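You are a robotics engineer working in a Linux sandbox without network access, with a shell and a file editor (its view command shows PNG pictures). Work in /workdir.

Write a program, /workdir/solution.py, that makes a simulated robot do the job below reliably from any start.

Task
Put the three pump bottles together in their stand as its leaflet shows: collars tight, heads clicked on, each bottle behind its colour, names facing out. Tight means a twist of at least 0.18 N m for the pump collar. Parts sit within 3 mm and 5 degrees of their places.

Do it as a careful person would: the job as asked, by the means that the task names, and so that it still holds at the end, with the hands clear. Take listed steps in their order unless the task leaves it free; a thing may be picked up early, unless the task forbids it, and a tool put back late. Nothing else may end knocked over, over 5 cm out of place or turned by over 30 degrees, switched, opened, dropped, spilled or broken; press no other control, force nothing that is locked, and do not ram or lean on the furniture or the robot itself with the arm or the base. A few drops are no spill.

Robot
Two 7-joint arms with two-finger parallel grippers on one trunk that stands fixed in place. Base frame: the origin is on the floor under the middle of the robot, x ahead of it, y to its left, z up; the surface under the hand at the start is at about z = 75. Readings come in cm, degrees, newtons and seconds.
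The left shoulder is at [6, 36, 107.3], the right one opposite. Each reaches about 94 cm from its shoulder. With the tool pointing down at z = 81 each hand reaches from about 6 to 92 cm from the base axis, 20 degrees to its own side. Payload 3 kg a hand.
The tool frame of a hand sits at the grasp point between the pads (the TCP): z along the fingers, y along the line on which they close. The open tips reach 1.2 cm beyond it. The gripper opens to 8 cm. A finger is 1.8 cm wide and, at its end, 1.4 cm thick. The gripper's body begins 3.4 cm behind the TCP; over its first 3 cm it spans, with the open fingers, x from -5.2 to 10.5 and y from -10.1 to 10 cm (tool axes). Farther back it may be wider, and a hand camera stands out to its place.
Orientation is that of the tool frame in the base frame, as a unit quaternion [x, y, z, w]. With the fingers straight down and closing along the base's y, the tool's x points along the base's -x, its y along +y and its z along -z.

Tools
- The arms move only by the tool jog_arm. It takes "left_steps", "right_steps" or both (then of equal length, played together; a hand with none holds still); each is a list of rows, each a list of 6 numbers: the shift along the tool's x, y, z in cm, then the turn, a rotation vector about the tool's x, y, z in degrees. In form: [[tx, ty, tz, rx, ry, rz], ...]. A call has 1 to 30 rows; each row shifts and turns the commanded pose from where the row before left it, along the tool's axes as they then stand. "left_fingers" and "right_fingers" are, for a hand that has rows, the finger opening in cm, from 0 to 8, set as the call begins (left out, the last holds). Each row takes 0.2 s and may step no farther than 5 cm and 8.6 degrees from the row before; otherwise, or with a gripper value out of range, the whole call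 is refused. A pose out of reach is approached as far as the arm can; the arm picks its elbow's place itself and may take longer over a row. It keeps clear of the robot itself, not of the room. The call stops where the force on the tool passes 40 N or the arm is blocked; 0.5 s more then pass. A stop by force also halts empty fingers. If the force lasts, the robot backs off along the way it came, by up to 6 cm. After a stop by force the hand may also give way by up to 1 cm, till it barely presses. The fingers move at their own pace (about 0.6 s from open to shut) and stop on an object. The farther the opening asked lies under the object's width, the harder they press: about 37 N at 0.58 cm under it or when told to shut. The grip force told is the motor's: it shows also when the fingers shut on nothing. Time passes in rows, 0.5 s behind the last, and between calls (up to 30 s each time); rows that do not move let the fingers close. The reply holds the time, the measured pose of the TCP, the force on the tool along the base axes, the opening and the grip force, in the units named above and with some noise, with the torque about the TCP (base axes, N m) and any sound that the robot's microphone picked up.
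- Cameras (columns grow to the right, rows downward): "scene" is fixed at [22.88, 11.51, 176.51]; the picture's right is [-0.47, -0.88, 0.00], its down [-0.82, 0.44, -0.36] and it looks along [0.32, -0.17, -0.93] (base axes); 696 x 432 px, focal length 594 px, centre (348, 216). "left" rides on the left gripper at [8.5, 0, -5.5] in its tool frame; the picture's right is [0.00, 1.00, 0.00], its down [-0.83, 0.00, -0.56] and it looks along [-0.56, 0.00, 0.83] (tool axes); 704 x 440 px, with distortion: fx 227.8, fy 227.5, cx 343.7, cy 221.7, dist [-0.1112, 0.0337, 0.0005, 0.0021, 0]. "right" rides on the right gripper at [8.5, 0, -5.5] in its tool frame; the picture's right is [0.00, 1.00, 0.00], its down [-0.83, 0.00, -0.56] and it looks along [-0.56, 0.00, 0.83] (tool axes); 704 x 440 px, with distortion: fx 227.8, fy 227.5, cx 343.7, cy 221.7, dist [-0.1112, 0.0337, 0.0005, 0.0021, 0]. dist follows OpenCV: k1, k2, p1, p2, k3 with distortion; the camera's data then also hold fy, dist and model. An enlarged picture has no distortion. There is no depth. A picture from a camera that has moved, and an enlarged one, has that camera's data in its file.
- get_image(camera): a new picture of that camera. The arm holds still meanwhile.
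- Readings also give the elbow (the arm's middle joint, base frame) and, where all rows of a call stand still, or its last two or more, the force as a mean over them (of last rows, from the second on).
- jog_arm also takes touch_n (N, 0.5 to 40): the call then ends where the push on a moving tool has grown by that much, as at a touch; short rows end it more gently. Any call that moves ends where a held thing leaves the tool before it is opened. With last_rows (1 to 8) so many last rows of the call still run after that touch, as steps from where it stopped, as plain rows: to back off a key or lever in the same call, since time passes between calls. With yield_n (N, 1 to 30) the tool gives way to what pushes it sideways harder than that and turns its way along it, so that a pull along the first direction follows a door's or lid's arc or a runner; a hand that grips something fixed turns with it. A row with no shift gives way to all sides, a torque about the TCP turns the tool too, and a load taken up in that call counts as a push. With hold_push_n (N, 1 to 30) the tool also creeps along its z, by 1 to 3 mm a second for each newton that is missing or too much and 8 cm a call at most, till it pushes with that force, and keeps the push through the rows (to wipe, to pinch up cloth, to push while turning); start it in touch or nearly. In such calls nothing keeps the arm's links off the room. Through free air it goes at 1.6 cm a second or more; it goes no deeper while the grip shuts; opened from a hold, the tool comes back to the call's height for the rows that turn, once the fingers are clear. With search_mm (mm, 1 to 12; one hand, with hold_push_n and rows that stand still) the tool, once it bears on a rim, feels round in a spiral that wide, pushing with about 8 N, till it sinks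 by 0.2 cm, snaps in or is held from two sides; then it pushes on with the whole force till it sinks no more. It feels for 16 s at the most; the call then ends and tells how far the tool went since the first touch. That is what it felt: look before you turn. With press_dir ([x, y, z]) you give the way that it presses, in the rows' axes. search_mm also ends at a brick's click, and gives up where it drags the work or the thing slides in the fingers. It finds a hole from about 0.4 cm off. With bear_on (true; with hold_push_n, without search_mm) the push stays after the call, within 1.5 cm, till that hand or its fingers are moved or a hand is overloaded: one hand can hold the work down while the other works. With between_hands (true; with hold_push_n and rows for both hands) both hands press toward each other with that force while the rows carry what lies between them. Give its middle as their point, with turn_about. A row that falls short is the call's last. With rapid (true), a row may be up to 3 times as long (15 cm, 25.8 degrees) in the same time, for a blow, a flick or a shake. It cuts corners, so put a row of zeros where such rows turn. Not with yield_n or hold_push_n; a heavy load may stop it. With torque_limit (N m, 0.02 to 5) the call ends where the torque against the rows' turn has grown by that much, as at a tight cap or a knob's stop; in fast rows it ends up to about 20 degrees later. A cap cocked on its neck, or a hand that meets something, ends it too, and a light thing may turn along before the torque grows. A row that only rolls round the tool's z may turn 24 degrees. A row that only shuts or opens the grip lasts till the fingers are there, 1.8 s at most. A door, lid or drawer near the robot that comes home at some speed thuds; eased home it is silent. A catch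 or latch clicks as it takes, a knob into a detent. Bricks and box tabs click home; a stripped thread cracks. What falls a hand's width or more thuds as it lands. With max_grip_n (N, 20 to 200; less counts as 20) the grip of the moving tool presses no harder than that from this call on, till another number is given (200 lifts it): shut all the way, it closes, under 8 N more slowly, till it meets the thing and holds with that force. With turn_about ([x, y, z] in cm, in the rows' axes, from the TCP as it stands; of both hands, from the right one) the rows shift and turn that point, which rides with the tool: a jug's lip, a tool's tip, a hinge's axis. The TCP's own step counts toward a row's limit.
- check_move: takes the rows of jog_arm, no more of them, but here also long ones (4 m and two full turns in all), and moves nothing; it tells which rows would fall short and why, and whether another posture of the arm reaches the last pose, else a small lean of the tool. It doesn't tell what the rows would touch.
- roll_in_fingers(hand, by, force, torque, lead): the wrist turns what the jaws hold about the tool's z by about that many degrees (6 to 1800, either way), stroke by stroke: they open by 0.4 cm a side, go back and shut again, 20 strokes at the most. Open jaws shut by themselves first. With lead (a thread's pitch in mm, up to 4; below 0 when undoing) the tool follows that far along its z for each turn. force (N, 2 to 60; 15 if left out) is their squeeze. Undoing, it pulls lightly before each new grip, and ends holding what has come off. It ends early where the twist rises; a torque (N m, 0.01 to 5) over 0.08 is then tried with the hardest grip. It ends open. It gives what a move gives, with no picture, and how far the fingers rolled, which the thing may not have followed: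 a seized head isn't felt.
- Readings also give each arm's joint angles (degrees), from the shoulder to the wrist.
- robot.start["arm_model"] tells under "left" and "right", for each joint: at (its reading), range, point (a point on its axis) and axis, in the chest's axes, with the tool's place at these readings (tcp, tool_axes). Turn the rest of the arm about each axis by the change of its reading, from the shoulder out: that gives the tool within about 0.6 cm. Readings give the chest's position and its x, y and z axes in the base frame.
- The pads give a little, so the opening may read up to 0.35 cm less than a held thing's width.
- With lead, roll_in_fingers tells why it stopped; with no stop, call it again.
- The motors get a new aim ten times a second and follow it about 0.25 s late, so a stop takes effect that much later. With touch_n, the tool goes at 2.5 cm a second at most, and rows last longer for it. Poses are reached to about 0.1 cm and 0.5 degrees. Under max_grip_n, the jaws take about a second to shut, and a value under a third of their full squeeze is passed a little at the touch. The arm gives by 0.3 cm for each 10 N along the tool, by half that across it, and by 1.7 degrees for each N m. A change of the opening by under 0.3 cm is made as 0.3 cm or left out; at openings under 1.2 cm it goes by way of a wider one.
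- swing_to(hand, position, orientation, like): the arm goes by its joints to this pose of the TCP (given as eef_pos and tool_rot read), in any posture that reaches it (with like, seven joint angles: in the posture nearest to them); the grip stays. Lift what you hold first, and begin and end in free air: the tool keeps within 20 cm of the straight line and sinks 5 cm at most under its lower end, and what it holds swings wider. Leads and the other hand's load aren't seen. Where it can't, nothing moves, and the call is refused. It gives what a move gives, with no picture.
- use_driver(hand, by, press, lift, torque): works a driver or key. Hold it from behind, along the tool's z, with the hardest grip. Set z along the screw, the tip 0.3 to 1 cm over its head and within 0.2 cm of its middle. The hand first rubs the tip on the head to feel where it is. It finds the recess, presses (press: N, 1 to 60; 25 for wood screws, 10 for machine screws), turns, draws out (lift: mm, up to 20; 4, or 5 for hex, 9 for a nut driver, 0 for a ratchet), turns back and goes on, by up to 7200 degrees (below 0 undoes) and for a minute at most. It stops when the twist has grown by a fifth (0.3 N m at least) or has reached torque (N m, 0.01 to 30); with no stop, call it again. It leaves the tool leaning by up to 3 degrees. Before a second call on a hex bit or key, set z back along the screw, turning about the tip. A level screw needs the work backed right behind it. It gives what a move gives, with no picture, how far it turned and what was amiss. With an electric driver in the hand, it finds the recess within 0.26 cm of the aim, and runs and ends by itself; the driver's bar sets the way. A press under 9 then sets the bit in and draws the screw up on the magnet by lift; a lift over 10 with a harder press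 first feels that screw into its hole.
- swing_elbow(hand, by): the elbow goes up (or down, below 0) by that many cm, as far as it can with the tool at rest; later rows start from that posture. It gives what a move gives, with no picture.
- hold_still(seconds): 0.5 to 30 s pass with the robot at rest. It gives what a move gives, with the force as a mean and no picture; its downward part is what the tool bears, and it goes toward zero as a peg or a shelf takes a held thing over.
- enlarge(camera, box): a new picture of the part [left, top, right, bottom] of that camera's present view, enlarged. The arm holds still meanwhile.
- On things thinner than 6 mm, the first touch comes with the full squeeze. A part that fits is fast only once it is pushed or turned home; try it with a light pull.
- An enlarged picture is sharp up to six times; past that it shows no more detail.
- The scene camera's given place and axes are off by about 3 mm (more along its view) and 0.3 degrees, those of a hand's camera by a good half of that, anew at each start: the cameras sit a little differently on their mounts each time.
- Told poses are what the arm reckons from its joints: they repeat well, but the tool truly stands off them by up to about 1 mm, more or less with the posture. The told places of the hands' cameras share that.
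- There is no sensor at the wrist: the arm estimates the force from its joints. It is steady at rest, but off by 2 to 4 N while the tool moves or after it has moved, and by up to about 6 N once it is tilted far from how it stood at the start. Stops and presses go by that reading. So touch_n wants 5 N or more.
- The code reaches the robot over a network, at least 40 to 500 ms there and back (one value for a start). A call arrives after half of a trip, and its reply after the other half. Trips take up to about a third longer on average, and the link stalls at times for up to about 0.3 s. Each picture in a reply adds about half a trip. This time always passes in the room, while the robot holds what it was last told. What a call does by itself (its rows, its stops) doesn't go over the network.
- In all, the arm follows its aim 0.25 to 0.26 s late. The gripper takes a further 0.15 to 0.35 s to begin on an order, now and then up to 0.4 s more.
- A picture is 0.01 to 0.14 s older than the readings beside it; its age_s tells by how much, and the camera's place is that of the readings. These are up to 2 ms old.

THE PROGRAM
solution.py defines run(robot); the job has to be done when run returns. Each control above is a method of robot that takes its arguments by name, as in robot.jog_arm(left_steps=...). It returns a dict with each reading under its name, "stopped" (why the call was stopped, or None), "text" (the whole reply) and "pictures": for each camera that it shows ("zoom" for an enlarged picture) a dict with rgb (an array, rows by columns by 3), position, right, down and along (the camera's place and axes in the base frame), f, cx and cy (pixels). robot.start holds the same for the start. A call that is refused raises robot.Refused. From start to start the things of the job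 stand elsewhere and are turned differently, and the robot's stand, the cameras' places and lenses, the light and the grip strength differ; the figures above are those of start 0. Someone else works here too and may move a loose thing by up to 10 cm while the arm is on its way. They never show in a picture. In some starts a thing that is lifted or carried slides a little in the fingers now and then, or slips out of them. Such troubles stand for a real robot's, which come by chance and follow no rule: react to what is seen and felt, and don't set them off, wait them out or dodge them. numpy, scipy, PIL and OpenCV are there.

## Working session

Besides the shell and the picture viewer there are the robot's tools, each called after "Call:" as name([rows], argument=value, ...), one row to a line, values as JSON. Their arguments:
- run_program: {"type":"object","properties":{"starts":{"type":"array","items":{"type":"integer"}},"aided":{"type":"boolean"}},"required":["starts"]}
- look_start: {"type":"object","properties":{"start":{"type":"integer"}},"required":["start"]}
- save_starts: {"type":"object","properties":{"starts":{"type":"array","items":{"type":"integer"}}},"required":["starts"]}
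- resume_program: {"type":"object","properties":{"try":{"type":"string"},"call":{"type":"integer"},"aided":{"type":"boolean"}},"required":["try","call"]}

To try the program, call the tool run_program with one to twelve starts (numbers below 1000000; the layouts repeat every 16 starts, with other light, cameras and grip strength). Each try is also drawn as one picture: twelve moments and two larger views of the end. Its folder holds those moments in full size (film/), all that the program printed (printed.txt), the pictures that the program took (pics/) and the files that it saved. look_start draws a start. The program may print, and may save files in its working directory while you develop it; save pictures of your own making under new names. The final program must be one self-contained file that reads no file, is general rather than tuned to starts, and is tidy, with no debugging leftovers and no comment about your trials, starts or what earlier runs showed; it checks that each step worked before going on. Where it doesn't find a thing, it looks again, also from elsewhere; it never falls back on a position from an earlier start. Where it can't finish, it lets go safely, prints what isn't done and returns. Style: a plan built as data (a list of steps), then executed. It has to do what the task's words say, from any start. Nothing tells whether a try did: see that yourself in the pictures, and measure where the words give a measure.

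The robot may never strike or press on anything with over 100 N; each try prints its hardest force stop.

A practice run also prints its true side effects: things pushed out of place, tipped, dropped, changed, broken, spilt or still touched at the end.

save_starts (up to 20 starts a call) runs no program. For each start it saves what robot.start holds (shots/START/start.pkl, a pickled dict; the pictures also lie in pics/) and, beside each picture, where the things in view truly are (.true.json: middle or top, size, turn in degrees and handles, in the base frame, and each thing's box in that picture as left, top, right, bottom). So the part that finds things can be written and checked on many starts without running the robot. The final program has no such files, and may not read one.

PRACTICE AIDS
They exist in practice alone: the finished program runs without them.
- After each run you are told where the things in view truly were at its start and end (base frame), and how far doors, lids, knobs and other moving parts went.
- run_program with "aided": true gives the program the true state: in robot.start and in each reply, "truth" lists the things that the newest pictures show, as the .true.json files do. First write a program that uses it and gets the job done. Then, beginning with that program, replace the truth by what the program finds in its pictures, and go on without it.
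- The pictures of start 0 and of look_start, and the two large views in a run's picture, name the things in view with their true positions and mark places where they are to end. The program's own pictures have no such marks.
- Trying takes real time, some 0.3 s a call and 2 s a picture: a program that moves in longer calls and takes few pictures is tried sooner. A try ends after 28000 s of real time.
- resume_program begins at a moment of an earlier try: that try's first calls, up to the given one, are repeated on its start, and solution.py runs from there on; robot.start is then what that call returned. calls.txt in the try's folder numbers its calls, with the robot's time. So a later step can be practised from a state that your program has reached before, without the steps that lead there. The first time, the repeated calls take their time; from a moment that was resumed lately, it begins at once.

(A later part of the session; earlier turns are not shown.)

```bash
cd /workdir && cat src/30_vision.py src/50_search.py
```

```text
# ---------------------------------------------------------------- pictures and model fitting

# An enlarged picture draws things a little smaller than its stated focal length says.
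FOCAL_SCALE = 0.994


def camera_of(picture):
    u, _, v = np.linalg.svd(np.column_stack([picture[k] for k in ("right", "down", "along")]))
    return Pose(picture["position"], u @ v)


class View:
    """An undistorted picture with its camera's pose; `screens` are the bodies that block the sight."""

    def __init__(self, picture, camera, screens=()):
        self.rgb = np.asarray(picture["rgb"], np.float32)
        self.camera = camera
        self.f = FOCAL_SCALE * picture["f"]
        self.centre = np.array([picture["cx"], picture["cy"]], float) - 0.5
        self.size = np.array(self.rgb.shape[1::-1])
        self.screens = list(screens)
        self._smooth, self._tensor = {}, {}

    def behind(self, bodies):
        view = copy.copy(self)
        view.screens = self.screens + list(bodies)
        return view

    def project(self, points):
        local = (np.asarray(points, float) - self.camera.p) @ self.camera.R
        return local[..., :2] / np.maximum(local[..., 2:], 0.5) * self.f + self.centre

    def scale(self, point):
        """Pixels per cm at a point."""
        return self.f / max((point - self.camera.p) @ self.camera.R[:, 2], 1.0)

    def shows(self, points, border=3):
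        pixels = self.project(points)
        seen = np.all((pixels >= border) & (pixels <= self.size - 1 - border), axis=-1)
        seen &= (points - self.camera.p) @ self.camera.R[:, 2] > 1
        for shape, pose in self.screens:
            back = pose.inverse()
            seen &= ~shape.hides(back(points), back(self.camera.p))
        return seen

    def smooth(self, blur):
        if blur not in self._smooth:
            self._smooth[blur] = cv2.GaussianBlur(self.rgb, (0, 0), blur)
        return self._smooth[blur]

    def colours(self, pixels, blur=1.0):
        image, where = self.smooth(blur), np.moveaxis(np.asarray(pixels)[..., ::-1], -1, 0)
        return np.stack([map_coordinates(image[..., c], where, order=1, mode="nearest") for c in range(3)], axis=-1)

    def tensor(self, blur):
        """Per pixel, the three terms that give the squared relative contrast in any direction."""
        if blur not in self._tensor:
            image = self.smooth(blur)
            level = (image.mean(axis=2, keepdims=True) + 25) * 8 / math.hypot(blur, 1)
            gx, gy = (cv2.Sobel(image, cv2.CV_32F, *d) / level for d in ((1, 0), (0, 1)))
            self._tensor[blur] = np.stack([(gx * gx).mean(2), (gx * gy).mean(2), (gy * gy).mean(2)], axis=-1)
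        return self._tensor[blur]

    def mask(self, bodies):
        mask = np.zeros(self.size[::-1], np.uint8)
        for points in (pose(solid.points) for shape, pose in bodies for solid in shape.solids):
            points = points[(points - self.camera.p) @ self.camera.R[:, 2] > 0.5]
            if len(points) > 2:
                cv2.fillConvexPoly(mask, cv2.convexHull((self.project(points) * 16).round().astype(np.int32)), 1, shift=4)
        return mask

    @cached_property
    def tints(self):
        """Per pixel: lightness, blueness and greenness."""
        red, green, blue = np.moveaxis(np.log(self.smooth(1.0) + 4), -1, 0)
        return np.dstack([(red + green + blue) / 3, blue - red, green - (red + blue) / 2])

    def sample(self, image, points):
        """The values of an image at the pixels of points; NaN outside the picture."""
        columns, rows = np.moveaxis(self.project(points).round().astype(int), -1, 0)
        inside = (columns >= 0) & (columns < self.size[0]) & (rows >= 0) & (rows < self.size[1])
        values = image[rows * inside, columns * inside]
        values[~inside] = np.nan
        return values


@dataclass
class Edges:
    """Sample points on the edges of a shape that a view should show."""
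    local: np.ndarray
    pixels: np.ndarray
    normals: np.ndarray
    outline: np.ndarray


def edges_of(shape, pose, view, spacing=6.0):
    spacing = max(spacing / view.scale(pose(shape.middle)), shape.radius / 90)
    lines = list(shape.marks)
    for solid in shape.solids + shape.holes:
        lines += [np.vstack([solid.rings[k], solid.rings[k][:1]]) for k in solid.creases]
    for solid in shape.solids:
        hull = cv2.convexHull(view.project(pose(solid.points)).astype(np.float32), returnPoints=False)[:, 0]
        chain = []
        for a, b in zip(hull, np.roll(hull, -1)):
            if solid.ring_of[a] != solid.ring_of[b] or solid.ring_of[a] not in solid.creases:
                chain += [b] if chain else [a, b]
            elif chain:
                lines.append(solid.points[chain])
                chain = []
        if chain:
            lines.append(solid.points[chain])
    local, directions = (np.vstack(part) for part in zip(*(along(line, spacing) for line in lines)))
    keep = view.shows(pose(local)) & ~shape.hides(local, pose.inverse()(view.camera.p))
    local, directions = local[keep], directions[keep]
    pixels = view.project(pose(local))
    tangents = unit(view.project(pose(local + 0.01 * directions)) - pixels)
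    normals = tangents[:, ::-1] * (1, -1)
    mask = view.mask([(shape, pose)])
    ahead, behind = (mask[tuple((pixels + s * normals).round().astype(int).clip(0, view.size - 1).T[::-1])] for s in (2.5, -2.5))
    normals[ahead > behind] *= -1
    return Edges(local, pixels, normals, ahead != behind)


def contrast(view, pixels, normals, blur):
    """How clearly, from 0 to 1, the picture has an edge of the given direction at each pixel."""
    columns, rows = (np.clip(pixels[..., k].round().astype(int), 0, view.size[k] - 1) for k in (0, 1))
    xx, xy, yy = np.moveaxis(view.tensor(blur)[rows, columns], -1, 0)
    nx, ny = normals[..., 0], normals[..., 1]
    across = np.maximum(xx * nx * nx + 2 * xy * nx * ny + yy * ny * ny, 0)
    strength = np.maximum(np.sqrt(across) - 1.5 * np.sqrt(np.maximum(xx + yy - across, 0)), 0)
    return strength / (strength + 0.04)


def edge_scores(shape, pose, shifts, views, blur):
    """The edge support of a pose after each of many small shifts."""
    total, weight = np.zeros(len(shifts)), 1e-6
    for view in views:
        edges = edges_of(shape, pose, view, spacing=3.0 * blur)
        every = len(edges.local) // 200 + 1
        weights = np.where(edges.outline[::every], 1.0, 0.6)
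        pixels = view.project(pose(edges.local[::every]) + shifts[:, None])
        total += contrast(view, pixels, edges.normals[::every], blur) @ weights
        weight += weights.sum()
    return total / weight


def find_edges(view, edges, reach):
    """Along each normal, the offset in pixels of the most likely edge, and its clarity."""
    blur = 1.0 if reach < 7 else 2.0
    steps = np.arange(-math.ceil(reach) - 2, math.ceil(reach) + 3.0)
    tangents = edges.normals[:, ::-1] * (1, -1)
    line = edges.pixels[:, None] + steps[:, None] * edges.normals[:, None]
    profile = np.mean([view.colours(line + s * tangents[:, None], blur) for s in (-1.5, 0, 1.5)], axis=0)
    slope = np.sqrt(((profile[:, 2:] - profile[:, :-2]) ** 2).mean(axis=2)) / 2
    left, middle, right = slope[:, :-2], slope[:, 1:-1], slope[:, 2:]
    peaks = np.where((middle >= left) & (middle > right), middle, 0)
    best = (peaks * np.exp(-(steps[2:-2] / reach) ** 2)).argmax(axis=1)
    a, b, c, peak = (part[np.arange(len(best)), best] for part in (left, middle, right, peaks))
    offsets = steps[2:-2][best] + np.clip(0.5 * (a - c) / np.minimum(a - 2 * b + c, -1e-6), -0.5, 0.5)
    strength = np.maximum(peak * math.hypot(blur, 1) - 0.8, 0) / (profile.mean(axis=(1, 2)) + 25)
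    return offsets, strength / (strength + 0.04)


def twisted(pose, twist, frame):
    """The pose shifted (cm) and turned (degrees) along the axes of a frame, about its origin."""
    return frame @ Pose(twist[:3], Rotation.from_rotvec(np.radians(twist[3:])).as_matrix()) @ frame.inverse() @ pose


def edge_slopes(view, points, normals, frame):
    """Pixels that edge points move along their normals for each cm and degree of a twist."""
    local = (points - view.camera.p) @ view.camera.R
    depth = local[:, 2:]
    pull = np.hstack([normals, -(normals * local[:, :2]).sum(axis=1, keepdims=True) / depth]) * view.f / depth
    pull = pull @ view.camera.R.T
    return np.hstack([pull @ frame.R, np.radians(np.cross(points - frame.p, pull)) @ frame.R])


def refine(shape, pose, views, spread, frame=None, reaches=(8, 5, 3, 2.5, 2.5)):
    """Fit a pose to the edges in views; `spread` tells how far it may be off in the six ways of `frame`.

    A seventh unknown lets the whole outline swell a little, so that this isn't taken for a change of distance.
    """
    frame = frame or Pose(pose(shape.middle), pose.R)
    stiffness = np.diag(1 / np.maximum([*spread, 0.015], 1e-4) ** 2)
    start, twist = pose, np.zeros(7)
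    for reach in reaches:
        slopes, offsets, clarity = [], [], []
        for view in views:
            edges = edges_of(shape, pose, view)
            if len(edges.local):
                offset, clear = find_edges(view, edges, reach)
                swell = edges.outline * view.scale(pose(shape.middle))
                slopes.append(np.column_stack([edge_slopes(view, pose(edges.local), edges.normals, frame), swell]))
                offsets.append(offset - swell * twist[6])
                clarity.append(clear)
        if not slopes:
            break
        slopes, offsets, clarity = np.vstack(slopes), np.concatenate(offsets), np.concatenate(clarity)
        step = np.zeros(7)
        for _ in range(4):
            weights = 0.2 * clarity / (1 + ((offsets - slopes @ step) / (0.35 * reach)) ** 2)
            weighted = slopes.T * weights
            step = np.linalg.solve(weighted @ slopes + stiffness, weighted @ offsets - stiffness @ twist)
        twist += step
        pose = twisted(start, twist[:6], frame)
    return pose


def support(shape, pose, views):
    """The share of a shape's edges (of its outline, mostly) that the views bear out."""
    total, weight = 0.0, 1e-6
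    for view in views:
        edges = edges_of(shape, pose, view)
        if len(edges.local):
            slack = max(1.0, 0.03 * view.scale(pose(shape.middle)))
            clear = np.max([contrast(view, edges.pixels + s * slack * edges.normals, edges.normals, 1.0)
                            for s in (-1, -0.5, 0, 0.5, 1)], axis=0)
            weights = np.where(edges.outline, 1.0, 0.4)
            total += np.clip(clear / 0.5, 0, 1) @ weights
            weight += weights.sum()
    return total / weight


def locate(shape, poses, views, reach, spread, tries=1, axes=np.eye(3)):
    """Fit a shape near one of some poses, each of which may be off by `reach` cm along three axes; `spread` goes by these too."""
    scale = max(view.scale(poses[0](shape.middle)) for view in views)
    blur = float(np.clip(round(max(reach) * scale / 12), 1, 4))
    step = max(1.3 * blur / scale, max(reach) / 15)
    shifts = step * np.array(list(product(*(range(-round(r / step), round(r / step) + 1) for r in reach)))) @ axes.T
    scores = np.array([edge_scores(shape, pose, shifts, views, blur) for pose in poses])
    scores *= 1 - 0.1 * np.linalg.norm(shifts, axis=1) / max(reach)
    fits = []
    for _ in range(tries):
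        which, shift = np.unravel_index(scores.argmax(), scores.shape)
        start = poses[which].shifted(shifts[shift])
        fits.append(refine(shape, start, views, spread, Pose(start(shape.middle), axes), (3 + 3 * blur, 3 + blur, 3, 2.5)))
        scores[which, np.linalg.norm(shifts - shifts[shift], axis=1) < 0.22] = 0
    return max(fits, key=lambda pose: support(shape, pose, views)) if tries > 1 else fits[0]


# ---------------------------------------------------------------- finding things

def grid(xs, ys, z=0.0):
    return np.stack(np.broadcast_arrays(xs[:, None], ys[None, :], z), axis=-1).astype(float)


def find_board(views):
    """The pose of the pale board on the darker table, and how well the pictures bear it out."""
    rim, ways = along(ring(16, 40, 0, 0), 3.0)
    inward = np.cross(Z, ways)
    places = grid(np.arange(30.0, 85), np.arange(-30.0, 30), TABLE_LEVEL + BOARD_THICKNESS).reshape(-1, 1, 3)
    paleness = {view: np.where(view.mask(view.screens), np.nan, cv2.GaussianBlur(view.tints @ (0.5, 1, 0), (0, 0), 2)) for view in views}
    guesses = []
    for R in tipped(Z, *range(-12, 13, 2)):
        steps = [view.sample(pale, places + (rim + inward) @ R.T) - view.sample(pale, places + (rim - inward) @ R.T)
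                 for view, pale in paleness.items()]
        scores = np.nansum(np.tanh(np.array(steps) / 0.2), axis=(0, 2))
        guesses += [(scores[k], Pose(places[k, 0], R)) for k in np.argsort(-scores)[:12]]
    fits = [refine(BOARD, pose, views, (1, 1, 0.5, 0, 0, 2), reaches=(10, 8, 5, 3, 2.5))
            for _, pose in sorted(guesses, key=lambda guess: -guess[0])[:8]]
    return max(((pose, support(BOARD, pose, views)) for pose in fits), key=lambda fit: fit[1])


def floor_under(points, bodies):
    """The highest level of the bodies at each point's place."""
    levels = np.full(len(points), -np.inf)
    for shape, pose in bodies:
        local = pose.inverse()(points)
        over = np.flatnonzero(np.all((local[:, :2] > shape.low[:2]) & (local[:, :2] < shape.high[:2]), axis=1))
        for z in np.unique([solid.points[:, 2].max() for solid in shape.solids] + [hole.points[:, 2].min() for hole in shape.holes]):
            local[:, 2] = z - 0.01
            inside = over[shape.outside(local[over]) < 0]
            levels[inside] = np.maximum(levels[inside], pose.p[2] + z)
    return levels


def resting(shape, R):
    """The shape's pose when it stands so on level zero, with its middle over the origin."""
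    return Pose(-(R @ shape.middle) * (1, 1, 0) - (shape.points @ R.T)[:, 2].min() * Z, R)


class Search:
    """Finds things in a set of pictures: first where their colour fills space, then by their edges."""
    CELL = 0.3

    def __init__(self, views, board):
        self.board, self.views, self.shares = board, [], {}
        wood = board(grid(np.arange(-15.0, 15), np.arange(-39.0, 39)).reshape(-1, 3))
        means, spreads = np.float32(list(PAINTS.values())).transpose(1, 0, 2)
        for view in views:
            tints = view.sample(view.tints, wood[view.shows(wood)])
            if len(tints) > 50:
                tints = tints[np.abs(tints[:, 1] - np.percentile(tints[:, 1], 35)) < 0.15]
                off = (view.tints[::2, ::2, None] - np.median(tints, axis=0) - means) / spreads
                odds = (1 + (off ** 2).sum(axis=-1) / 6) ** -4.5 / spreads.prod(axis=1)
                self.shares[view] = odds / odds.sum(axis=-1, keepdims=True)
                self.views.append(view)
        self.cells = board(grid(np.arange(-21, 21, self.CELL), np.arange(-62, 62, self.CELL)))

    def painted(self, kind, stand, known):
        """For each view, how likely each pixel is of a kind's colours; NaN where that says nothing."""
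        maps = {}
        for view in self.views:
            share, ungrey = (cv2.warpAffine(self.shares[view] @ np.float32([paint in paints for paint in PAINTS]), 2.0 * np.eye(2, 3),
                                            tuple(map(int, view.size)), borderMode=cv2.BORDER_REPLICATE)
                             for paints in (kind.paints, set(kind.paints) - {"grey"}))
            blind = cv2.dilate(view.mask(view.screens + known), np.ones((3, 3))) | 1 - view.mask([(AIR, self.board)])
            maps[view] = np.where(blind, np.float32("nan"), np.where(cv2.dilate(view.mask(stand), np.ones((3, 3))), ungrey, share))
        return maps

    @staticmethod
    def fullness(maps, points):
        """How surely the colour fills each point, by all the views that show it."""
        votes = np.log(0.1 + 0.9 * np.array([view.sample(share, points) for view, share in maps.items()]))
        return np.exp((np.nansum(votes, axis=0) - 0.5) / (np.isfinite(votes).sum(axis=0) + 0.25))

    def sections(self, shape, pose):
        """Three levels through a shape, each with a pattern that rewards its inside and punishes its border."""
        span = self.CELL * np.arange(-(cells := math.ceil((shape.radius + 1) / self.CELL)), cells + 1)
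        levels = np.linspace(0, pose(shape.points)[:, 2].max(), 14)[1:-1]
        outside = np.array([shape.filled.outside(pose.inverse()(grid(span, span, z)).reshape(-1, 3)) for z in levels])
        outside = outside.reshape(len(levels), len(span), len(span))
        volume = np.cumsum((outside < 0.05).sum(axis=(1, 2)))
        for k in np.searchsorted(volume, volume[-1] * np.array([0.12, 0.5, 0.88])):
            inside, border = outside[k] < 0.05, (outside[k] > 0.3) & (outside[k] < 1.0)
            yield levels[k], np.float32(inside / inside.sum() - 0.8 * border / border.sum())

    def guesses(self, kind, maps, floor, count):
        """The likeliest poses of a kind for each way that it can lie, as (score, pose)."""
        found = []
        for R in kind.rests + kind.leans:
            rest = resting(kind.shape, R)
            layers = [(np.float32(self.fullness(maps, floor + level * Z)), pattern) for level, pattern in self.sections(kind.shape, rest)]
            middle = (len(layers[0][1]) - 1) / 2
            yaws = np.arange(0, kind.period if R[2, 2] > 0.99 else 360, 5 if kind.shape.radius > 8 else 15)
            scores = np.array([sum(cv2.filter2D(full, -1, cv2.warpAffine(pattern, cv2.getRotationMatrix2D((middle, middle), float(yaw), 1), pattern.shape))
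                                   for full, pattern in layers) / 3 for yaw in yaws])
            best = scores.max(axis=0)
            for _ in range(count):
                i, j = np.unravel_index(best.argmax(), best.shape)
                found.append((best[i, j], Pose(floor[i, j], self.board.R @ turn(Z, yaws[scores[:, i, j].argmax()])) @ rest))
                best[np.linalg.norm((floor - floor[i, j])[..., :2], axis=-1) < 0.5 + kind.shape.radius / 2] = -1
        return sorted(found, key=lambda guess: -guess[0])

    def best_views(self, shape, pose, known):
        points = pose(shape.skin[::len(shape.skin) // 30 + 1])
        views = [view.behind(known) for view in self.views]
        return sorted(views, key=lambda view: -view.shows(points).mean() * view.scale(pose(shape.middle)))[:4]

    def rating(self, kind, pose, maps, known):
        """From 0 to 1, how well the colours and the edges bear out a thing of a kind at a pose."""
        inside, around = [], []
        for view, share in maps.items():
            mask = view.mask([(kind.shape, pose)])
            inside.append(share[mask > 0])
            around.append(share[cv2.dilate(mask, np.ones((11, 11))) > cv2.dilate(mask, np.ones((3, 3)))])
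        inside, around = (np.nansum(part) / (np.isfinite(part).sum() + 20) for part in map(np.concatenate, (inside, around)))
        return max(inside - around, 0) * support(kind.shape, pose, self.best_views(kind.shape, pose, known))

    def confirm(self, kind, pose, stand, known):
        """Fit a thing anew where it is believed to be, as (rating, pose)."""
        return self.polish(kind, pose, self.painted(kind, stand, known), known, 0.5)

    def polish(self, kind, pose, maps, known, reach):
        """Fit a thing near a pose, as (rating, pose). It has to have room there, and to be clearer if it is not upright."""
        views, upright = self.best_views(kind.shape, pose, known), pose.lean < 5
        spread = (0.5, 0.5, 0.12, 1, 1, 0 if kind.round else 10) if upright else (0.4, 0.4, 0.4, 8, 8, 10)
        pose = locate(kind.shape, [pose], views, (reach, reach, 0), spread)
        solid = Obstacles([(shape, self.board) for shape in (RAILS if upright else (*FIXTURES, SLAB, TABLE))] + known)
        cramped = solid.clearance([(kind.shape, raised(pose, 0.35))], 0.1) < (-0.25 if upright else 0)
        return self.rating(kind, pose, maps, known) * (1.0 if upright else 0.8) * (0.5 if cramped else 1.0), pose

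    def find(self, kind, count, stand, known, refuted=()):
        """Up to `count` separate things of a kind, on the table, board or stand, as (rating, pose).

        Poses that a closer look has refuted come last.
        """
        maps, floor = self.painted(kind, stand, known), self.cells.copy()
        levels = floor_under(floor.reshape(-1, 3), [(SLAB, self.board)] + stand)
        floor[..., 2] = levels.reshape(floor.shape[:2]).clip(self.board.p[2] - BOARD_THICKNESS)
        guesses, rated, found = self.guesses(kind, maps, floor, 12), [], []

        def worth(guess):
            rating, pose = guess
            return rating * 0.5 ** sum(np.linalg.norm(pose.p - other.p) < 0.8 and angle_between(pose.R[:, 2], other.R[:, 2]) < 15 for other in refuted)

        for first in range(0, len(guesses), batch := 6 + 3 * count):
            poses = [pose for score, pose in guesses[first:first + batch] if score > 0.3 * guesses[0][0]]
            poses += [pose.turned(Z, 180, pose(kind.shape.middle)) for pose in poses if kind.period == 360 or pose.lean > 70]
            rated, found = rated + [self.polish(kind, pose, maps, known, min(0.3 * kind.shape.radius, 1.8)) for pose in poses], []
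            for rating, pose in sorted(rated, key=worth, reverse=True):
                if all(np.linalg.norm((pose(kind.shape.middle) - other(kind.shape.middle))[:2]) > min(kind.shape.radius, 2) for _, other in found):
                    found.append((rating, pose))
            if sum(worth(guess) > 0.38 for guess in found) >= count:
                break
        trace("found", kind.name, [(round(q, 2), p.p.round(1).tolist(), round(p.lean)) for q, p in found[:count + 1]])
        return found[:count]
```

```bash
cd /workdir && cat src/60_arm.py src/65_plan.py
```

```text
# ---------------------------------------------------------------- one arm

class Trouble(Exception):
    """Something did not go as planned."""


def heading(tool):
    return Pose(R=tool.R @ DOWN).yaw


class Arm:
    def __init__(self, robot, side):
        self.robot, self.side, self.sign = robot, side, 1 if side == "left" else -1
        self.shoulder = np.add(robot.start["chest position"], robot.start["arm_model"][side]["point"][0])
        self.lens = robot.start["pictures"][side]
        self.rest = hand_at((42, 52 * self.sign, 110))
        self.held, self.hold, self.calibrated = None, None, False
        self.read(robot.start)
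        self.aim, self.usual_joints = self.pose, self.joints
        self.mount = self.pose.inverse() @ camera_of(self.lens)

    def read(self, reply):
        self.pose = Pose(reply[f"{self.side}_eef_pos"], Rotation.from_quat(reply[f"{self.side}_tool_rot"]).as_matrix())
        self.force, self.torque, self.joints = (np.array(reply[f"{self.side}_{name}"]) for name in ("wrist_force", "torque", "joint angles"))
        self.opening, self.text = reply[f"{self.side}_grip_width"], reply["text"]
        self.gripping = reply[f"{self.side}_finger_force"] > 5
        if "left the tool" in (reply["stopped"] or ""):
            self.held = None
        return reply["stopped"]

    # ---- what it can reach and what room it takes

    def posture(self, tool):
        """With the elbow up: the wrist's distance from the shoulder, its bend downward and sideways,
        and the way from the flange back to the wrist (in the tool frame)."""
        axis = tool.R[:, 2]
        flange = tool.p - 21 * axis - self.shoulder
        outward = unit(flange * (1, 1, 0))
        stretch = np.linalg.norm(flange - 8.8 * unit(flange - (flange @ axis) * axis))
        slope = angle_between(flange, -Z) - math.degrees(math.acos(min((stretch ** 2 + 476) / (78.6 * stretch), 1))) - 14
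        lead = math.sin(math.radians(slope + 25)) * outward - math.cos(math.radians(slope + 25)) * Z
        back = unit((lead @ axis) * axis - lead)
        bend = slope - math.degrees(math.atan2(axis @ outward, -axis[2])), 90 - angle_between(axis, np.cross(Z, outward))
        return np.linalg.norm(flange + 8.8 * back), bend, back @ tool.R

    def roll(self, back):
        """How far the last joint is from the middle of its range."""
        return wrap(math.degrees(math.atan2(back[1], back[0])) + 45 * self.sign)

    def winding(self, tool):
        """The heading of a tool pose, give or take the whole turns that the last joint needs for it."""
        reach = tool.p - self.shoulder
        about = math.degrees(math.atan2(reach[1], reach[0])) - 45 * self.sign + self.roll(self.posture(tool)[2])
        return about + wrap(heading(tool) - about)

    def strain(self, tool):
        """How awkward a tool pose is; infinite if out of reach."""
        stretch, (down, sideways), back = self.posture(tool)
        roll = abs(self.roll(back))
        if stretch > 71 or stretch < 18 or roll > 145 or tool.R[2, 2] > -0.42 or down < -10 - abs(sideways) / 3:
            return math.inf
        straight = max(20 - math.hypot(max(down, 0), sideways), -down, 0)
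        return (abs(heading(tool)) / 240 + max(roll - 100, 0) / 45 + max(stretch - 66, 0) / 5 + straight / 15
                + max(-self.sign * tool.p[1], 0) / 60)

    def within_reach(self, tool):
        """The tool pose, drawn toward the shoulder if it is too far off."""
        for _ in range(3):
            tool = tool.shifted(max(self.posture(tool)[0] - 68, 0) * unit((self.shoulder - tool.p) * (1, 1, 0)))
        return tool

    def crossing(self, start, goal):
        """Poses from start to goal that roll the wrist the way that it can go."""
        first, last = self.winding(start), self.winding(goal)
        unturned = start.turned(Z, -first), goal.turned(Z, -last)
        shares = np.linspace(0, 1, 2 + int(abs(last - first) / 35))[1:-1]
        between = [unturned[0].toward(unturned[1], share).turned(Z, first + share * (last - first)) for share in shares]
        return [start, *map(self.within_reach, between), goal]

    def bodies(self, tool, opening, load=None):
        """The hand and wrist at a tool pose, with a load given as a shape and its pose in the tool frame."""
        back = self.posture(tool)[2]
        wrist = tool @ Pose(R=np.column_stack([back, np.cross(Z, back), Z]))
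        bodies = [(fingers_at(round(opening, 1)), tool), (PALM, tool), (CAMERA_HOUSING, tool), (WRIST, wrist)]
        return bodies + ([(load[0], tool @ load[1])] if load else [])

    @property
    def load(self):
        return self.held and (self.held.kind.shape, self.hold)

    def can_follow(self, poses):
        reply = self.robot.check_move(**{f"{self.side}_steps": self.rows(poses, math.inf)})
        if "fall short" in reply["text"]:
            trace("check_move", self.side, reply["text"][:300])
            return False
        return True

    # ---- moving

    def rows(self, poses, pace):
        """Rows from the present aim through some poses, none longer than `pace` cm."""
        rows, last = [], self.aim
        for pose in poses:
            distance, angle = last.gap(pose)
            count = max(1, math.ceil(distance / pace), math.ceil(angle / (4 + pace)))
            for k in range(count):
                rows.append(last.toward(pose, k / count).inverse() @ last.toward(pose, (k + 1) / count))
            last = pose
        return [[*row.p.tolist(), *Rotation.from_matrix(row.R).as_rotvec(degrees=True).tolist()] for row in rows]

    def jog(self, poses, pace, **options):
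        """Send the rows through some poses. Tells whether a touch that was asked for ended them."""
        rows = self.rows(poses, pace)
        options = {name: value for name, value in options.items() if value is not None}
        for first in range(0, len(rows), 30):
            stop = self.read(self.robot.jog_arm(**{f"{self.side}_steps": rows[first:first + 30]}, **options))
            if stop:
                trace("stop", self.side, stop[:90], self.pose.p, "for", poses[-1].p, self.force)
                self.aim = self.pose
                if "force on the tool changed" in stop:
                    return True
                raise Trouble(f"the {self.side} arm stopped: {stop}")
        self.aim = poses[-1]
        return False

    def go(self, *poses, pace=4.5, fingers=None, touch=None):
        """Move through some poses. Tells whether a touch of so many newtons ended the move."""
        touched = self.jog(poses, pace, touch_n=touch, **{f"{self.side}_fingers": fingers})
        distance, angle = self.pose.gap(self.aim)
        if distance > 0.5 or angle > 2 or "out of reach" in self.text:
            trace("short", self.side, self.pose.p, "for", self.aim.p, angle, self.joints)
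            self.aim = self.pose
            if distance > 2 or angle > 8:
                raise Trouble(f"the {self.side} arm fell short")
        return touched

    def settle(self, goal, point=(0, 0, 0), pace=1.0):
        """Bring the tool to a pose, and a point that rides with it to within the arm's play. Tells whether nothing held it back."""
        idle = self.force
        self.go(goal, goal, pace=pace)
        for _ in range(4):
            miss = goal(point) - self.pose(point)
            if np.linalg.norm(self.force - idle) > 9:
                return False
            if np.linalg.norm(miss[:2]) < 0.035 and abs(miss[2]) < 0.07 and self.pose.gap(goal)[1] < 0.6:
                break
            self.aim = self.pose.toward(goal, 0.25)
            self.go(goal, goal)
        trace("settled", _, goal(point) - self.pose(point), self.pose.gap(goal)[1])
        return self.pose.gap(goal)[0] < 0.3

    def press(self, stride, most):
        """Push straight down stride by stride, up to a force. Yields the force after each stride."""
        start, idle = self.pose, self.force[2]
        for _ in range(30):
            pose = self.aim.shifted(0.5 * (start.p - self.pose.p) * (1, 1, 0) - stride * Z)
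            self.jog([pose] * 3, 1.0)
            trace("press", self.pose.p, self.force, "snap" in self.text)
            yield self.force[2] - idle
            if self.force[2] - idle > most:
                return

    def ease(self):
        """Stop pushing, but stay."""
        self.jog([raised(self.pose, -0.05)], 0.3)

    @property
    def wandered(self):
        """Whether the elbow or the wrist has drifted far from its usual posture."""
        return np.any(np.abs(self.joints - self.usual_joints)[[0, 2, 4]] > (50, 55, 80))

    def limber_up(self):
        with suppress(self.robot.Refused):
            self.read(self.robot.swing_to(hand=self.side, position=self.rest.p.tolist(), like=self.usual_joints.tolist(),
                                          orientation=Rotation.from_matrix(self.rest.R).as_quat().tolist()))
            trace("swung", self.side, self.pose, self.joints)
            self.aim = self.pose

    def screw(self, degrees):
        """Turn what stands between the fingers down its thread, and bring the hand back. Tells whether it met a stop."""
        before = self.joints[6]
        stop = self.read(self.robot.roll_in_fingers(hand=self.side, by=degrees, force=25, torque=0.28, lead=3))
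        self.aim, back = self.pose, self.sign * (before - self.joints[6])
        trace("rolled", stop, self.pose.p, heading(self.pose), back, self.text[-120:].replace("\n", " | "))
        self.go(*(self.pose.turned(Z, share * back) for share in (1 / 3, 2 / 3, 1)))
        return bool(stop)

    def set_fingers(self, opening):
        self.go(self.aim, fingers=opening)

    # ---- looking

    def enlarge(self, box):
        picture = self.robot.enlarge(camera=self.side, box=[round(v) for v in box])["pictures"]["zoom"]
        return View(picture, self.pose @ self.mount, self.bodies(self.pose, self.opening)[:2])

    def look_at(self, points):
        """An enlarged picture that holds some points."""
        local = (self.pose @ self.mount).inverse()(points)
        flat = (local[:, :2] / np.maximum(local[:, 2:], 1)).clip(-1.7, 1.7)
        square = (flat ** 2).sum(axis=1, keepdims=True)
        k1, k2 = self.lens.get("dist", (0, 0))[:2]
        pixels = flat * (1 + k1 * square + k2 * square ** 2) * self.lens["f"] + (self.lens["cx"], self.lens["cy"])
        size = np.array(self.lens["rgb"].shape[1::-1])
        half = size / 2 * np.clip(((np.ptp(pixels, axis=0) + 30) / size).max(), 0.2, 1)
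        middle = np.clip((pixels.min(axis=0) + pixels.max(axis=0)) / 2, half, size - half)
        return self.enlarge([*(middle - half), *(middle + half)])

    def own(self, view):
        """A view of this hand's camera in the tool frame."""
        view = copy.copy(view)
        view.camera, view.screens = self.mount, [(shape, Pose()) for shape, _ in view.screens[:2]]
        return view

    def glance(self):
        """A picture of the held thing, in the tool frame."""
        return self.own(self.look_at(margin((self.pose @ self.hold)(self.held.kind.shape.points), 1.0)))

    def calibrate(self):
        """Find from the picture of the open fingers how the camera sits on the hand. Tells how well that went."""
        lines = finger_lines(self.opening)
        view = self.own(self.look_at(self.pose(np.vstack([1.35 * lines.points, lines.points]))))
        view.screens = []
        shifts = np.array(list(product(np.arange(-0.6, 0.61, 0.05), repeat=3)))
        pose = Pose(shifts[edge_scores(lines, Pose(), shifts, [view], 2.0).argmax()])
        pose = refine(lines, pose, [view], (0.3, 0.3, 0.3, 0, 0, 0.3), frame=self.mount, reaches=(5, 3, 2.5, 2.5))
        quality = support(lines, pose, [view])
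        trace("calibrated", self.side, pose, quality)
        if quality > 0.7:
            self.mount = pose.inverse() @ self.mount
        return quality > 0.7


# ---------------------------------------------------------------- the plan

@dataclass(frozen=True, eq=False)
class Step:
    """One part and its seat in the stand's frame. All heights are of the part's foot over that seat."""
    kind: Kind
    seat: tuple
    rim: float              # where it meets what it goes into
    hosts: tuple = ()       # what guides it, in turn; the stand if nothing else
    stop: float = 0.0       # where plain lowering ends
    fall: float = 0.0       # from where it may drop home, if the fingers can't follow
    tight: bool = False     # whether it has to be pressed in
    clings: bool = False    # whether it can stick in its host and lift that along
    finish: str = None      # what makes it fast

    def __str__(self):
        slot = {PITCH: " (left)", 0: " (middle)", -PITCH: " (right)"}[self.seat[1]] if self.hosts else ""
        return f"{self.finish or 'put in'} the {self.kind.name}{slot}"


SLOTS = ((AMBER, PITCH), (CREAM, 0), (BLUE, -PITCH))

# In the order of the leaflet.
PLAN = [
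    *(Step(bottle, (0, y, 0.8), rim=2.7) for bottle, y in SLOTS),
    *(Step(CHAMBER_KIND, (0, y, 1.8), rim=11.4, hosts=(bottle,)) for bottle, y in SLOTS),
    *(Step(SPRING_KIND, (0, y, 10.2), rim=4.2, hosts=(CHAMBER_KIND,), fall=3.0, clings=True) for _, y in SLOTS),
    *(Step(PISTON_KIND, (0, y, 13.2), rim=1.2, hosts=(CHAMBER_KIND,), tight=True, clings=True) for _, y in SLOTS),
    *(Step(COLLAR_KIND, (0, y, 12.0), rim=5.4, hosts=(PISTON_KIND, bottle), stop=0.6, finish="tighten") for bottle, y in SLOTS),
    *(Step(HEAD_KIND, (0, y, 16.35), rim=1.05, hosts=(PISTON_KIND, COLLAR_KIND), stop=1.0, finish="click on") for _, y in SLOTS),
    Step(TRAY_KIND, (-5.28, 0, 1.6), rim=0.75),
    Step(STRIP_KIND, (-7.76, 0, 1.6), rim=0.75),
]


# ---------------------------------------------------------------- what is known of the table

@dataclass(eq=False)
class Thing:
    kind: Kind
    pose: Pose = None       # None while it is in a hand or lost
    sure: bool = True       # False if the search had doubts

    @property
    def body(self):
        return self.kind.shape, self.pose

    @property
    def middle(self):
        return self.pose(self.kind.shape.middle)

    @property
    def points(self):
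        return self.pose(self.kind.shape.points)

    @property
    def top(self):
        return self.pose(self.kind.shape.high[2] * Z)


def tidied(kind, pose):
    """The same pose, upright if it nearly is; a round thing is spun so that its y is level."""
    if pose.lean < 5:
        R = turn(Z, 0 if kind.round else pose.yaw)
    elif kind.round and pose.lean < 175:
        level = unit(np.cross(Z, pose.R[:, 2]))
        R = np.column_stack([np.cross(level, pose.R[:, 2]), level, pose.R[:, 2]])
    else:
        R = DOWN if kind.round else pose.R
    return Pose(pose(kind.shape.middle) - R @ kind.shape.middle, R)


class Bench:
    def __init__(self):
        self.board = None
        self.things = [Thing(kind) for kind in KIT]
        self.stand = self.things[0]
        self.placed = {}
        self.refuted = {kind: [] for kind in KIT}

    def loose(self, kind=None):
        return [thing for thing in self.things[1:] if thing not in self.placed.values() and kind in (None, thing.kind)]

    def bodies(self, but=()):
        return [thing.body for thing in self.things if thing.pose and thing not in but]

    def fixtures(self):
        return [(shape, self.board) for shape in FIXTURES]

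    def furniture(self):
        return self.fixtures() + [(shape, self.board) for shape in (SLAB, TABLE, BACKDROP)]

    def hosts(self, step):
        slot = {thing.kind: thing for other, thing in self.placed.items() if other.seat[:2] == step.seat[:2]}
        return [slot[kind] for kind in step.hosts] or [self.stand]

    def seat(self, step, host=None):
        """Where a step's part belongs: by the stand, or under the top of a host as that really stands."""
        seat = self.stand.pose @ Pose(step.seat)
        if host in (None, self.stand):
            return seat
        own = next(other for other, thing in self.placed.items() if thing is host)
        return Pose(host.top + (step.seat[2] - own.seat[2] - host.kind.shape.high[2]) * Z, seat.R)

    def rested(self, thing):
        """A thing's pose if it is right down in its seat or rests on something flat; None if it seems not to."""
        for step, other in self.placed.items():
            if other is thing:
                return at_level(thing.pose, self.board.p[2] + step.seat[2])
        floors = [(SLAB, self.board), (TABLE, self.board)] + ([] if thing is self.stand else [self.stand.body])
        floor = at_level(Pose(thing.middle), floor_under(thing.middle[None], floors)[0])
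        R, up = min(((like.R, like.R @ rest[2]) for like in thing.kind.likenesses(thing.pose) for rest in thing.kind.rests),
                    key=lambda pair: round(angle_between(pair[1], Z), 3))
        rest = floor @ resting(thing.kind.shape, swing(up, Z) @ R)
        return rest if angle_between(up, Z) < 10 and abs(rest(thing.kind.shape.middle)[2] - thing.middle[2]) < 0.7 else None

    def candidates(self, step):
        """The loose things to try for a step: one that is in its seat already, else those that are surely there."""
        def rank(thing):
            return np.linalg.norm((thing.middle - self.seat(step).p)[:2]) > 2, not thing.sure

        things = sorted((thing for thing in self.loose(step.kind) if thing.pose), key=lambda thing: -thing.pose.p[1])
        return [thing for thing in things if rank(thing) == min(map(rank, things))]

    def move(self, thing, pose):
        """Note a thing's new pose; the stand takes along what is in it."""
        if thing is self.stand and thing.pose:
            for part in self.placed.values():
                part.pose = pose @ thing.pose.inverse() @ part.pose
        thing.pose = pose

    def lose(self, thing):
        """Note that a thing is not where it was believed to be."""
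        self.refuted[thing.kind].append(thing.pose)
        thing.pose = None
        self.placed = {step: other for step, other in self.placed.items() if other is not thing}

    def update(self, views, clear):
        """Check in wide pictures that the loose things are where they were, and search for those that are not.

        A find has to be rated `clear` at least.
        """
        self.board = refine(BOARD, self.board, views, (0.3, 0.3, 0.3, 0, 0, 0.5), reaches=(4, 3, 2.5))
        search = Search(views, self.board)
        rating, pose = search.confirm(STAND_KIND, self.stand.pose, [], self.bodies([self.stand])) if self.stand.pose else (0, None)
        if rating < 0.35:
            (rating, pose), = search.find(STAND_KIND, 1, [], [])
        if rating < 0.25:
            return
        self.move(self.stand, tidied(STAND_KIND, pose))
        for thing in self.loose():
            if thing.pose:
                rating, pose = search.confirm(thing.kind, thing.pose, [self.stand.body], self.bodies([self.stand, thing]))
                thing.pose, thing.sure = tidied(thing.kind, pose) if rating > 0.3 else None, True
        for kind in dict.fromkeys(KIT[1:]):
            lost = [thing for thing in self.loose(kind) if not thing.pose]
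            found = search.find(kind, len(lost), [self.stand.body], self.bodies([self.stand]), self.refuted[kind]) if lost else []
            for thing, (rating, pose) in zip(lost, found):
                thing.pose, thing.sure = tidied(kind, pose) if rating > clear else None, rating > 0.3
```

```bash
cd /workdir && cat src/70_routes.py
```

```text
# ---------------------------------------------------------------- choosing grips and ways

def sweep(poses, spacing):
    """Poses along a path, about `spacing` cm apart at the hand's ends."""
    yield poses[0]
    for a, b in zip(poses, poses[1:]):
        distance, angle = a.gap(b)
        count = math.ceil((distance + angle / 5) / spacing)
        yield from (a.toward(b, k / count) for k in range(1, count + 1))


def lowest(bodies):
    return min(pose(shape.points)[:, 2].min() for shape, pose in bodies)


class Router:
    """Finds clear ways for an arm with a given opening and load: up, across and down."""

    def __init__(self, arm, obstacles, opening, load=None, skyline=0.0):
        self.arm, self.obstacles, self.opening, self.load, self.skyline = arm, obstacles, opening, load, skyline

    def room(self, poses, enough, needed=0.0):
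        for pose in sweep(poses, max(enough, 1.2)):
            enough = self.obstacles.clearance(self.arm.bodies(pose, self.opening, self.load), enough)
            if enough < needed:
                break
        return enough

    def way_up(self, pose):
        """The pose, and if something hangs over it, a pose beside it from which the hand can rise."""
        needed = min(self.room([pose], 0.9), 0.8) - 0.15
        for aside in (None, -X, -Y, Y, unit(-X - Y), unit(Y - X), X):
            way = [pose] if aside is None else [pose, pose.shifted(4 * aside)]
            if self.room(way + [raised(way[-1], 20)], 1.5, needed) >= needed:
                return way
        return [pose, pose]

    def route(self, start, goal):
        """Legs, each a list of poses, from start to goal; None if there is no way."""
        if self.arm.strain(goal) == math.inf or self.room([goal], 0.3) < 0.1:
            return None
        near = start.gap(goal)[0] < 9 and start.gap(goal)[1] < 20
        needed = min(self.room([start], 1.5), self.room([goal], 1.5)) - 0.1
        if near and self.room([start, goal], 1.5, needed) >= needed:
            return [[start, goal]]
        out, back = self.way_up(start), self.way_up(goal)
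        hanging = max(pose.p[2] - lowest(self.arm.bodies(pose, self.opening, self.load)) for pose in (start, goal))
        safe = max(min(start.p[2], goal.p[2]), 0 if near else self.skyline + hanging + 1.5)
        for level in [*np.arange(safe, 114, 2.0), *np.arange(safe - 2, min(start.p[2], goal.p[2]) - 2, -2.0)]:
            across = self.arm.crossing(*(at_level(pose, max(level, pose.p[2])) for pose in (out[-1], back[-1])))
            ahead = [pose for pose in sweep(across, 6) if pose.gap(start)[0] > 3]
            if all(self.arm.strain(pose) < math.inf for pose in ahead) and self.room(across, 2.5, 1.8) >= 1.8:
                legs = [out, [out[-1], across[0]], across, [across[-1], back[-1]], back[::-1]]
                return [leg for leg in legs if len(leg) > 2 or max(leg[0].gap(leg[-1])) > 0.01]
        return None


@dataclass
class Grasp:
    """An arm's way to take a thing: `hold` is the thing's pose in the tool frame."""
    arm: Arm
    thing: Thing
    grip: Grip
    hold: Pose
    opening: float
    cost: float = 0.0

    @property
    def tool(self):
        return self.thing.pose @ self.hold.inverse()

    @property
    def upright_tool(self):
        """The tool pose if the thing is taken to stand exactly upright."""
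        upright, point = Pose(R=turn(Z, self.thing.pose.yaw)), self.hold.inverse().p
        return Pose(self.thing.pose(point) - upright(point), upright.R) @ self.hold.inverse()

    @property
    def hover(self):
        """The tool pose with the fingertips just over the thing."""
        return raised(self.tool, self.thing.points[:, 2].max() + 1.5 - lowest([(fingers_at(1.0), self.tool)]))

    def to(self, goal, likeness, height, rim=0.0):
        return Transfer(self, goal, goal.inverse() @ likeness @ self.grip.tool @ self.hold, height, rim)


@dataclass
class Transfer:
    """A grasp, and the likeness of the goal (as a spin) and the height over it at which the thing is let go."""
    grasp: Grasp
    goal: Pose
    spin: Pose
    height: float = 0.0
    rim: float = 0.0

    def tool(self, goal, height, hold=None):
        return raised(goal @ self.spin, height) @ (hold or self.grasp.hold).inverse()

    @property
    def effort(self):
        arm, tool = self.grasp.arm, self.tool(self.goal, self.height)
        return self.grasp.cost + arm.strain(tool) + abs(arm.winding(tool) - arm.winding(self.grasp.tool)) / 200


class Planner:
    def __init__(self, bench, arms):
        self.bench, self.arms = bench, arms

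    def obstacles(self, arm, but=(), extra=()):
        idle = [body for other in self.arms if other is not arm for body in other.bodies(other.rest, 8.0)]
        return Obstacles(self.bench.furniture() + self.bench.bodies(but) + idle + list(extra))

    def router(self, arm, opening, load=None, but=()):
        tops = [thing.points[:, 2].max() for thing in self.bench.loose() if thing.pose and thing not in but]
        return Router(arm, self.obstacles(arm, but), opening, load, max(tops, default=0))

    @staticmethod
    def ranked(arm, grip, poses):
        """The reachable ones of some poses of a thing, as (cost, pose), easiest first."""
        costs = [(arm.strain(pose @ grip.tool) + 6 * abs((pose.R @ grip.tool.R)[2, 1]), pose) for pose in poses]
        return sorted((pair for pair in costs if pair[0] < 6), key=lambda pair: pair[0])

    def grasps(self, arm, thing, grip, extra=()):
        """The clear ways to take a thing with a grip, best first; `extra` are bodies yet to come."""
        obstacles = self.obstacles(arm, extra=extra)
        others = Obstacles(self.bench.fixtures() + self.bench.bodies([thing]) + list(extra))
        found = []
        for cost, pose in self.ranked(arm, grip, thing.kind.likenesses(thing.pose)):
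            if len(found) > 1 and cost > sorted(grasp.cost for grasp in found)[1]:
                break
            for slack in (1.6, 1.0):
                grasp = Grasp(arm, thing, grip, (pose @ grip.tool).inverse() @ thing.pose, min(grip.width + slack, 8.0))
                way = [grasp.tool, grasp.hover]
                if Router(arm, obstacles, grasp.opening).room(way, 0.3, 0.08) >= 0.08 and Router(arm, others, grip.width).room(way[:1], 0.3) > 0:
                    grasp.cost = cost + 1.6 - slack + 3 * (1 - Router(arm, others, grasp.opening).room(way, 1.0))
                    found.append(grasp)
                    break
        return sorted(found, key=lambda grasp: grasp.cost)

    def handiness(self, thing, extra=()):
        """The cost of the simplest grip that can take a thing."""
        grips = sorted(thing.kind.grips, key=lambda grip: grip.cost)
        return next((grip.cost for grip, arm in product(grips, self.arms) if self.grasps(arm, thing, grip, extra)), 9.0)

    def releases(self, arm, thing, grip, goal, rim, fall):
        """The clear ways to let a thing go at a goal, best first, as (pose of the thing, height)."""
        obstacles = self.obstacles(arm, [thing])
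        routers = [Router(arm, obstacles, opening) for opening in (min(grip.width + 1.0, 8.0), grip.width)]
        for _, pose in self.ranked(arm, grip, thing.kind.likenesses(goal)):
            tool = pose @ grip.tool
            clear = (h for h in np.arange(0, fall + 0.01, 0.1) if all(router.room([raised(tool, h)], 0.3) >= 0.12 for router in routers))
            height = next(clear, None)
            if height is not None and routers[0].room([raised(tool, height), raised(tool, rim + 3)], 0.3, 0.1) >= 0.1:
                yield pose, height

    def transfers(self, thing, goal, rim=0.0, fall=0.0, dearest=3.0, extra=()):
        """The ways to bring a thing to a goal in one grip, best first."""
        options = []
        for arm, grip in product(self.arms, thing.kind.grips):
            if grip.cost < dearest and (picks := self.ranked(arm, grip, thing.kind.likenesses(thing.pose))):
                if puts := self.ranked(arm, grip, thing.kind.likenesses(goal)):
                    options.append((grip.cost + picks[0][0] + puts[0][0], arm, grip))
        for _, arm, grip in sorted(options, key=lambda option: option[0]):
            if grasps := self.grasps(arm, thing, grip, extra)[:2]:
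                releases = islice(self.releases(arm, thing, grip, goal, rim, fall), 2)
                ways = [grasp.to(goal, pose, height, rim) for (pose, height), grasp in product(releases, grasps)]
                yield from sorted(ways, key=lambda way: way.effort)

    def for_step(self, thing, step, extra=()):
        return self.transfers(thing, self.bench.seat(step), step.rim, max(step.fall, step.stop), extra=extra)

    def lifted(self, arm, tool, load, but=()):
        """The tool pose at which a load that was just taken has come free."""
        obstacles = self.obstacles(arm, but)
        rise = next((h for h in np.arange(2.5, 16, 1.5) if obstacles.clearance([(load[0], raised(tool, h) @ load[1])], 1) > 0.6), 2.5)
        return raised(tool, rise)

    def path(self, transfer):
        """The tool poses of a whole transfer; None if there is no clear way."""
        grasp, arm, thing = transfer.grasp, transfer.grasp.arm, transfer.grasp.thing
        load = thing.kind.shape, grasp.hold
        lifted = self.lifted(arm, grasp.tool, load, [thing])
        there = self.router(arm, grasp.opening).route(arm.aim, grasp.hover)
        back = there and self.router(arm, grasp.grip.width, load, [thing]).route(lifted, transfer.tool(transfer.goal, transfer.rim + 3))
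        if not back:
            return None
        there, back = ([pose for leg in legs for pose in leg[1:]] for legs in (there, back))
        return [*there, grasp.tool, lifted, *back, transfer.tool(transfer.goal, transfer.height)]

    def free_spots(self, thing, R, extra=()):
        """Poses at which a thing can be set down on the board with room around it, best first."""
        shape, board = thing.kind.shape, self.bench.board
        others = Obstacles(self.bench.fixtures() + self.bench.bodies([thing]) + list(extra))
        spots = []
        for x, y in product(np.arange(-13.5, 12, 2.5), np.arange(-35, 36, 2.5)):
            pose = board @ Pose((x, y, 0)) @ resting(shape, R)
            if np.all(np.abs(board.inverse()(pose(shape.points))[:, :2]) < (15.5, 39.5)):
                if (room := others.clearance([(shape, pose)], 5)) > 1.2:
                    spots.append((np.linalg.norm(pose.p[:2] - (48, 0)) / 8 - room, pose))
        chosen = []
        for _, pose in sorted(spots, key=lambda pair: pair[0]):
            if all(pose.gap(other)[0] > 4.5 for other in chosen):
                chosen.append(pose)
        return chosen

    def ways_down(self, grasp):
        """Transfers that stand a held thing on a free spot."""
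        for spot in self.free_spots(grasp.thing, np.eye(3))[:6] if grasp.thing.kind.stands else []:
            for pose, height in islice(self.releases(grasp.arm, grasp.thing, grasp.grip, spot, 0, 0.3), 1):
                yield grasp.to(spot, pose, height)

    def stagings(self, thing, step, extra=()):
        """Transfers to free spots from which a thing can go to its seat; then, for a fallen one, any that lay it on its side."""
        kind = thing.kind
        lying = [turn(Z, yaw) @ R for R in kind.rests + kind.leans if abs(R[2, 2]) < 0.2 for yaw in (180, 90, 270, 0)]
        for R in [np.eye(3)] if kind.stands else lying:
            for spot in self.free_spots(thing, R, extra)[:8 if kind.stands else 3]:
                was, thing.pose = thing.pose, spot
                useful = next(self.for_step(thing, step, extra), None)
                thing.pose = was
                if useful:
                    yield from islice(self.transfers(thing, spot, fall=0.5, dearest=9), 6)
        for R in lying if thing.pose.lean > 45 else []:
            for spot in self.free_spots(thing, R, extra)[:2]:
                yield from islice(self.transfers(thing, spot, fall=0.5, dearest=9), 4)
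```

```bash
cd /workdir && cat lg.sh; ls runs | tail -12; for s in 92 95; do echo == $s; awk '/STEP put in the drip tray/{f=1} f' runs/025_start$s/printed.txt | grep -E "hold|inserted|TROUBLE|CHECK|STEP|stop|gripped|transfer" | cut -c1-230 | head -40; done
```

```text
#!/bin/bash
# lg.sh run [pattern]: the trace without routes and settles
grep -v -E '\] (route|settled|press) ' runs/$1/log.txt | grep -E "${2:-.}" | sed -e 's/stopped in row/row/; s/the force on the tool changed by as much as was asked; the c/TOUCH/' | cut -c1-${W:-210}
024_start65
024_start70
024_start72
024_start73
024_start76
024_start79
025_start81
025_start84
025_start86
025_start88
025_start92
025_start95
== 92
== 95
```

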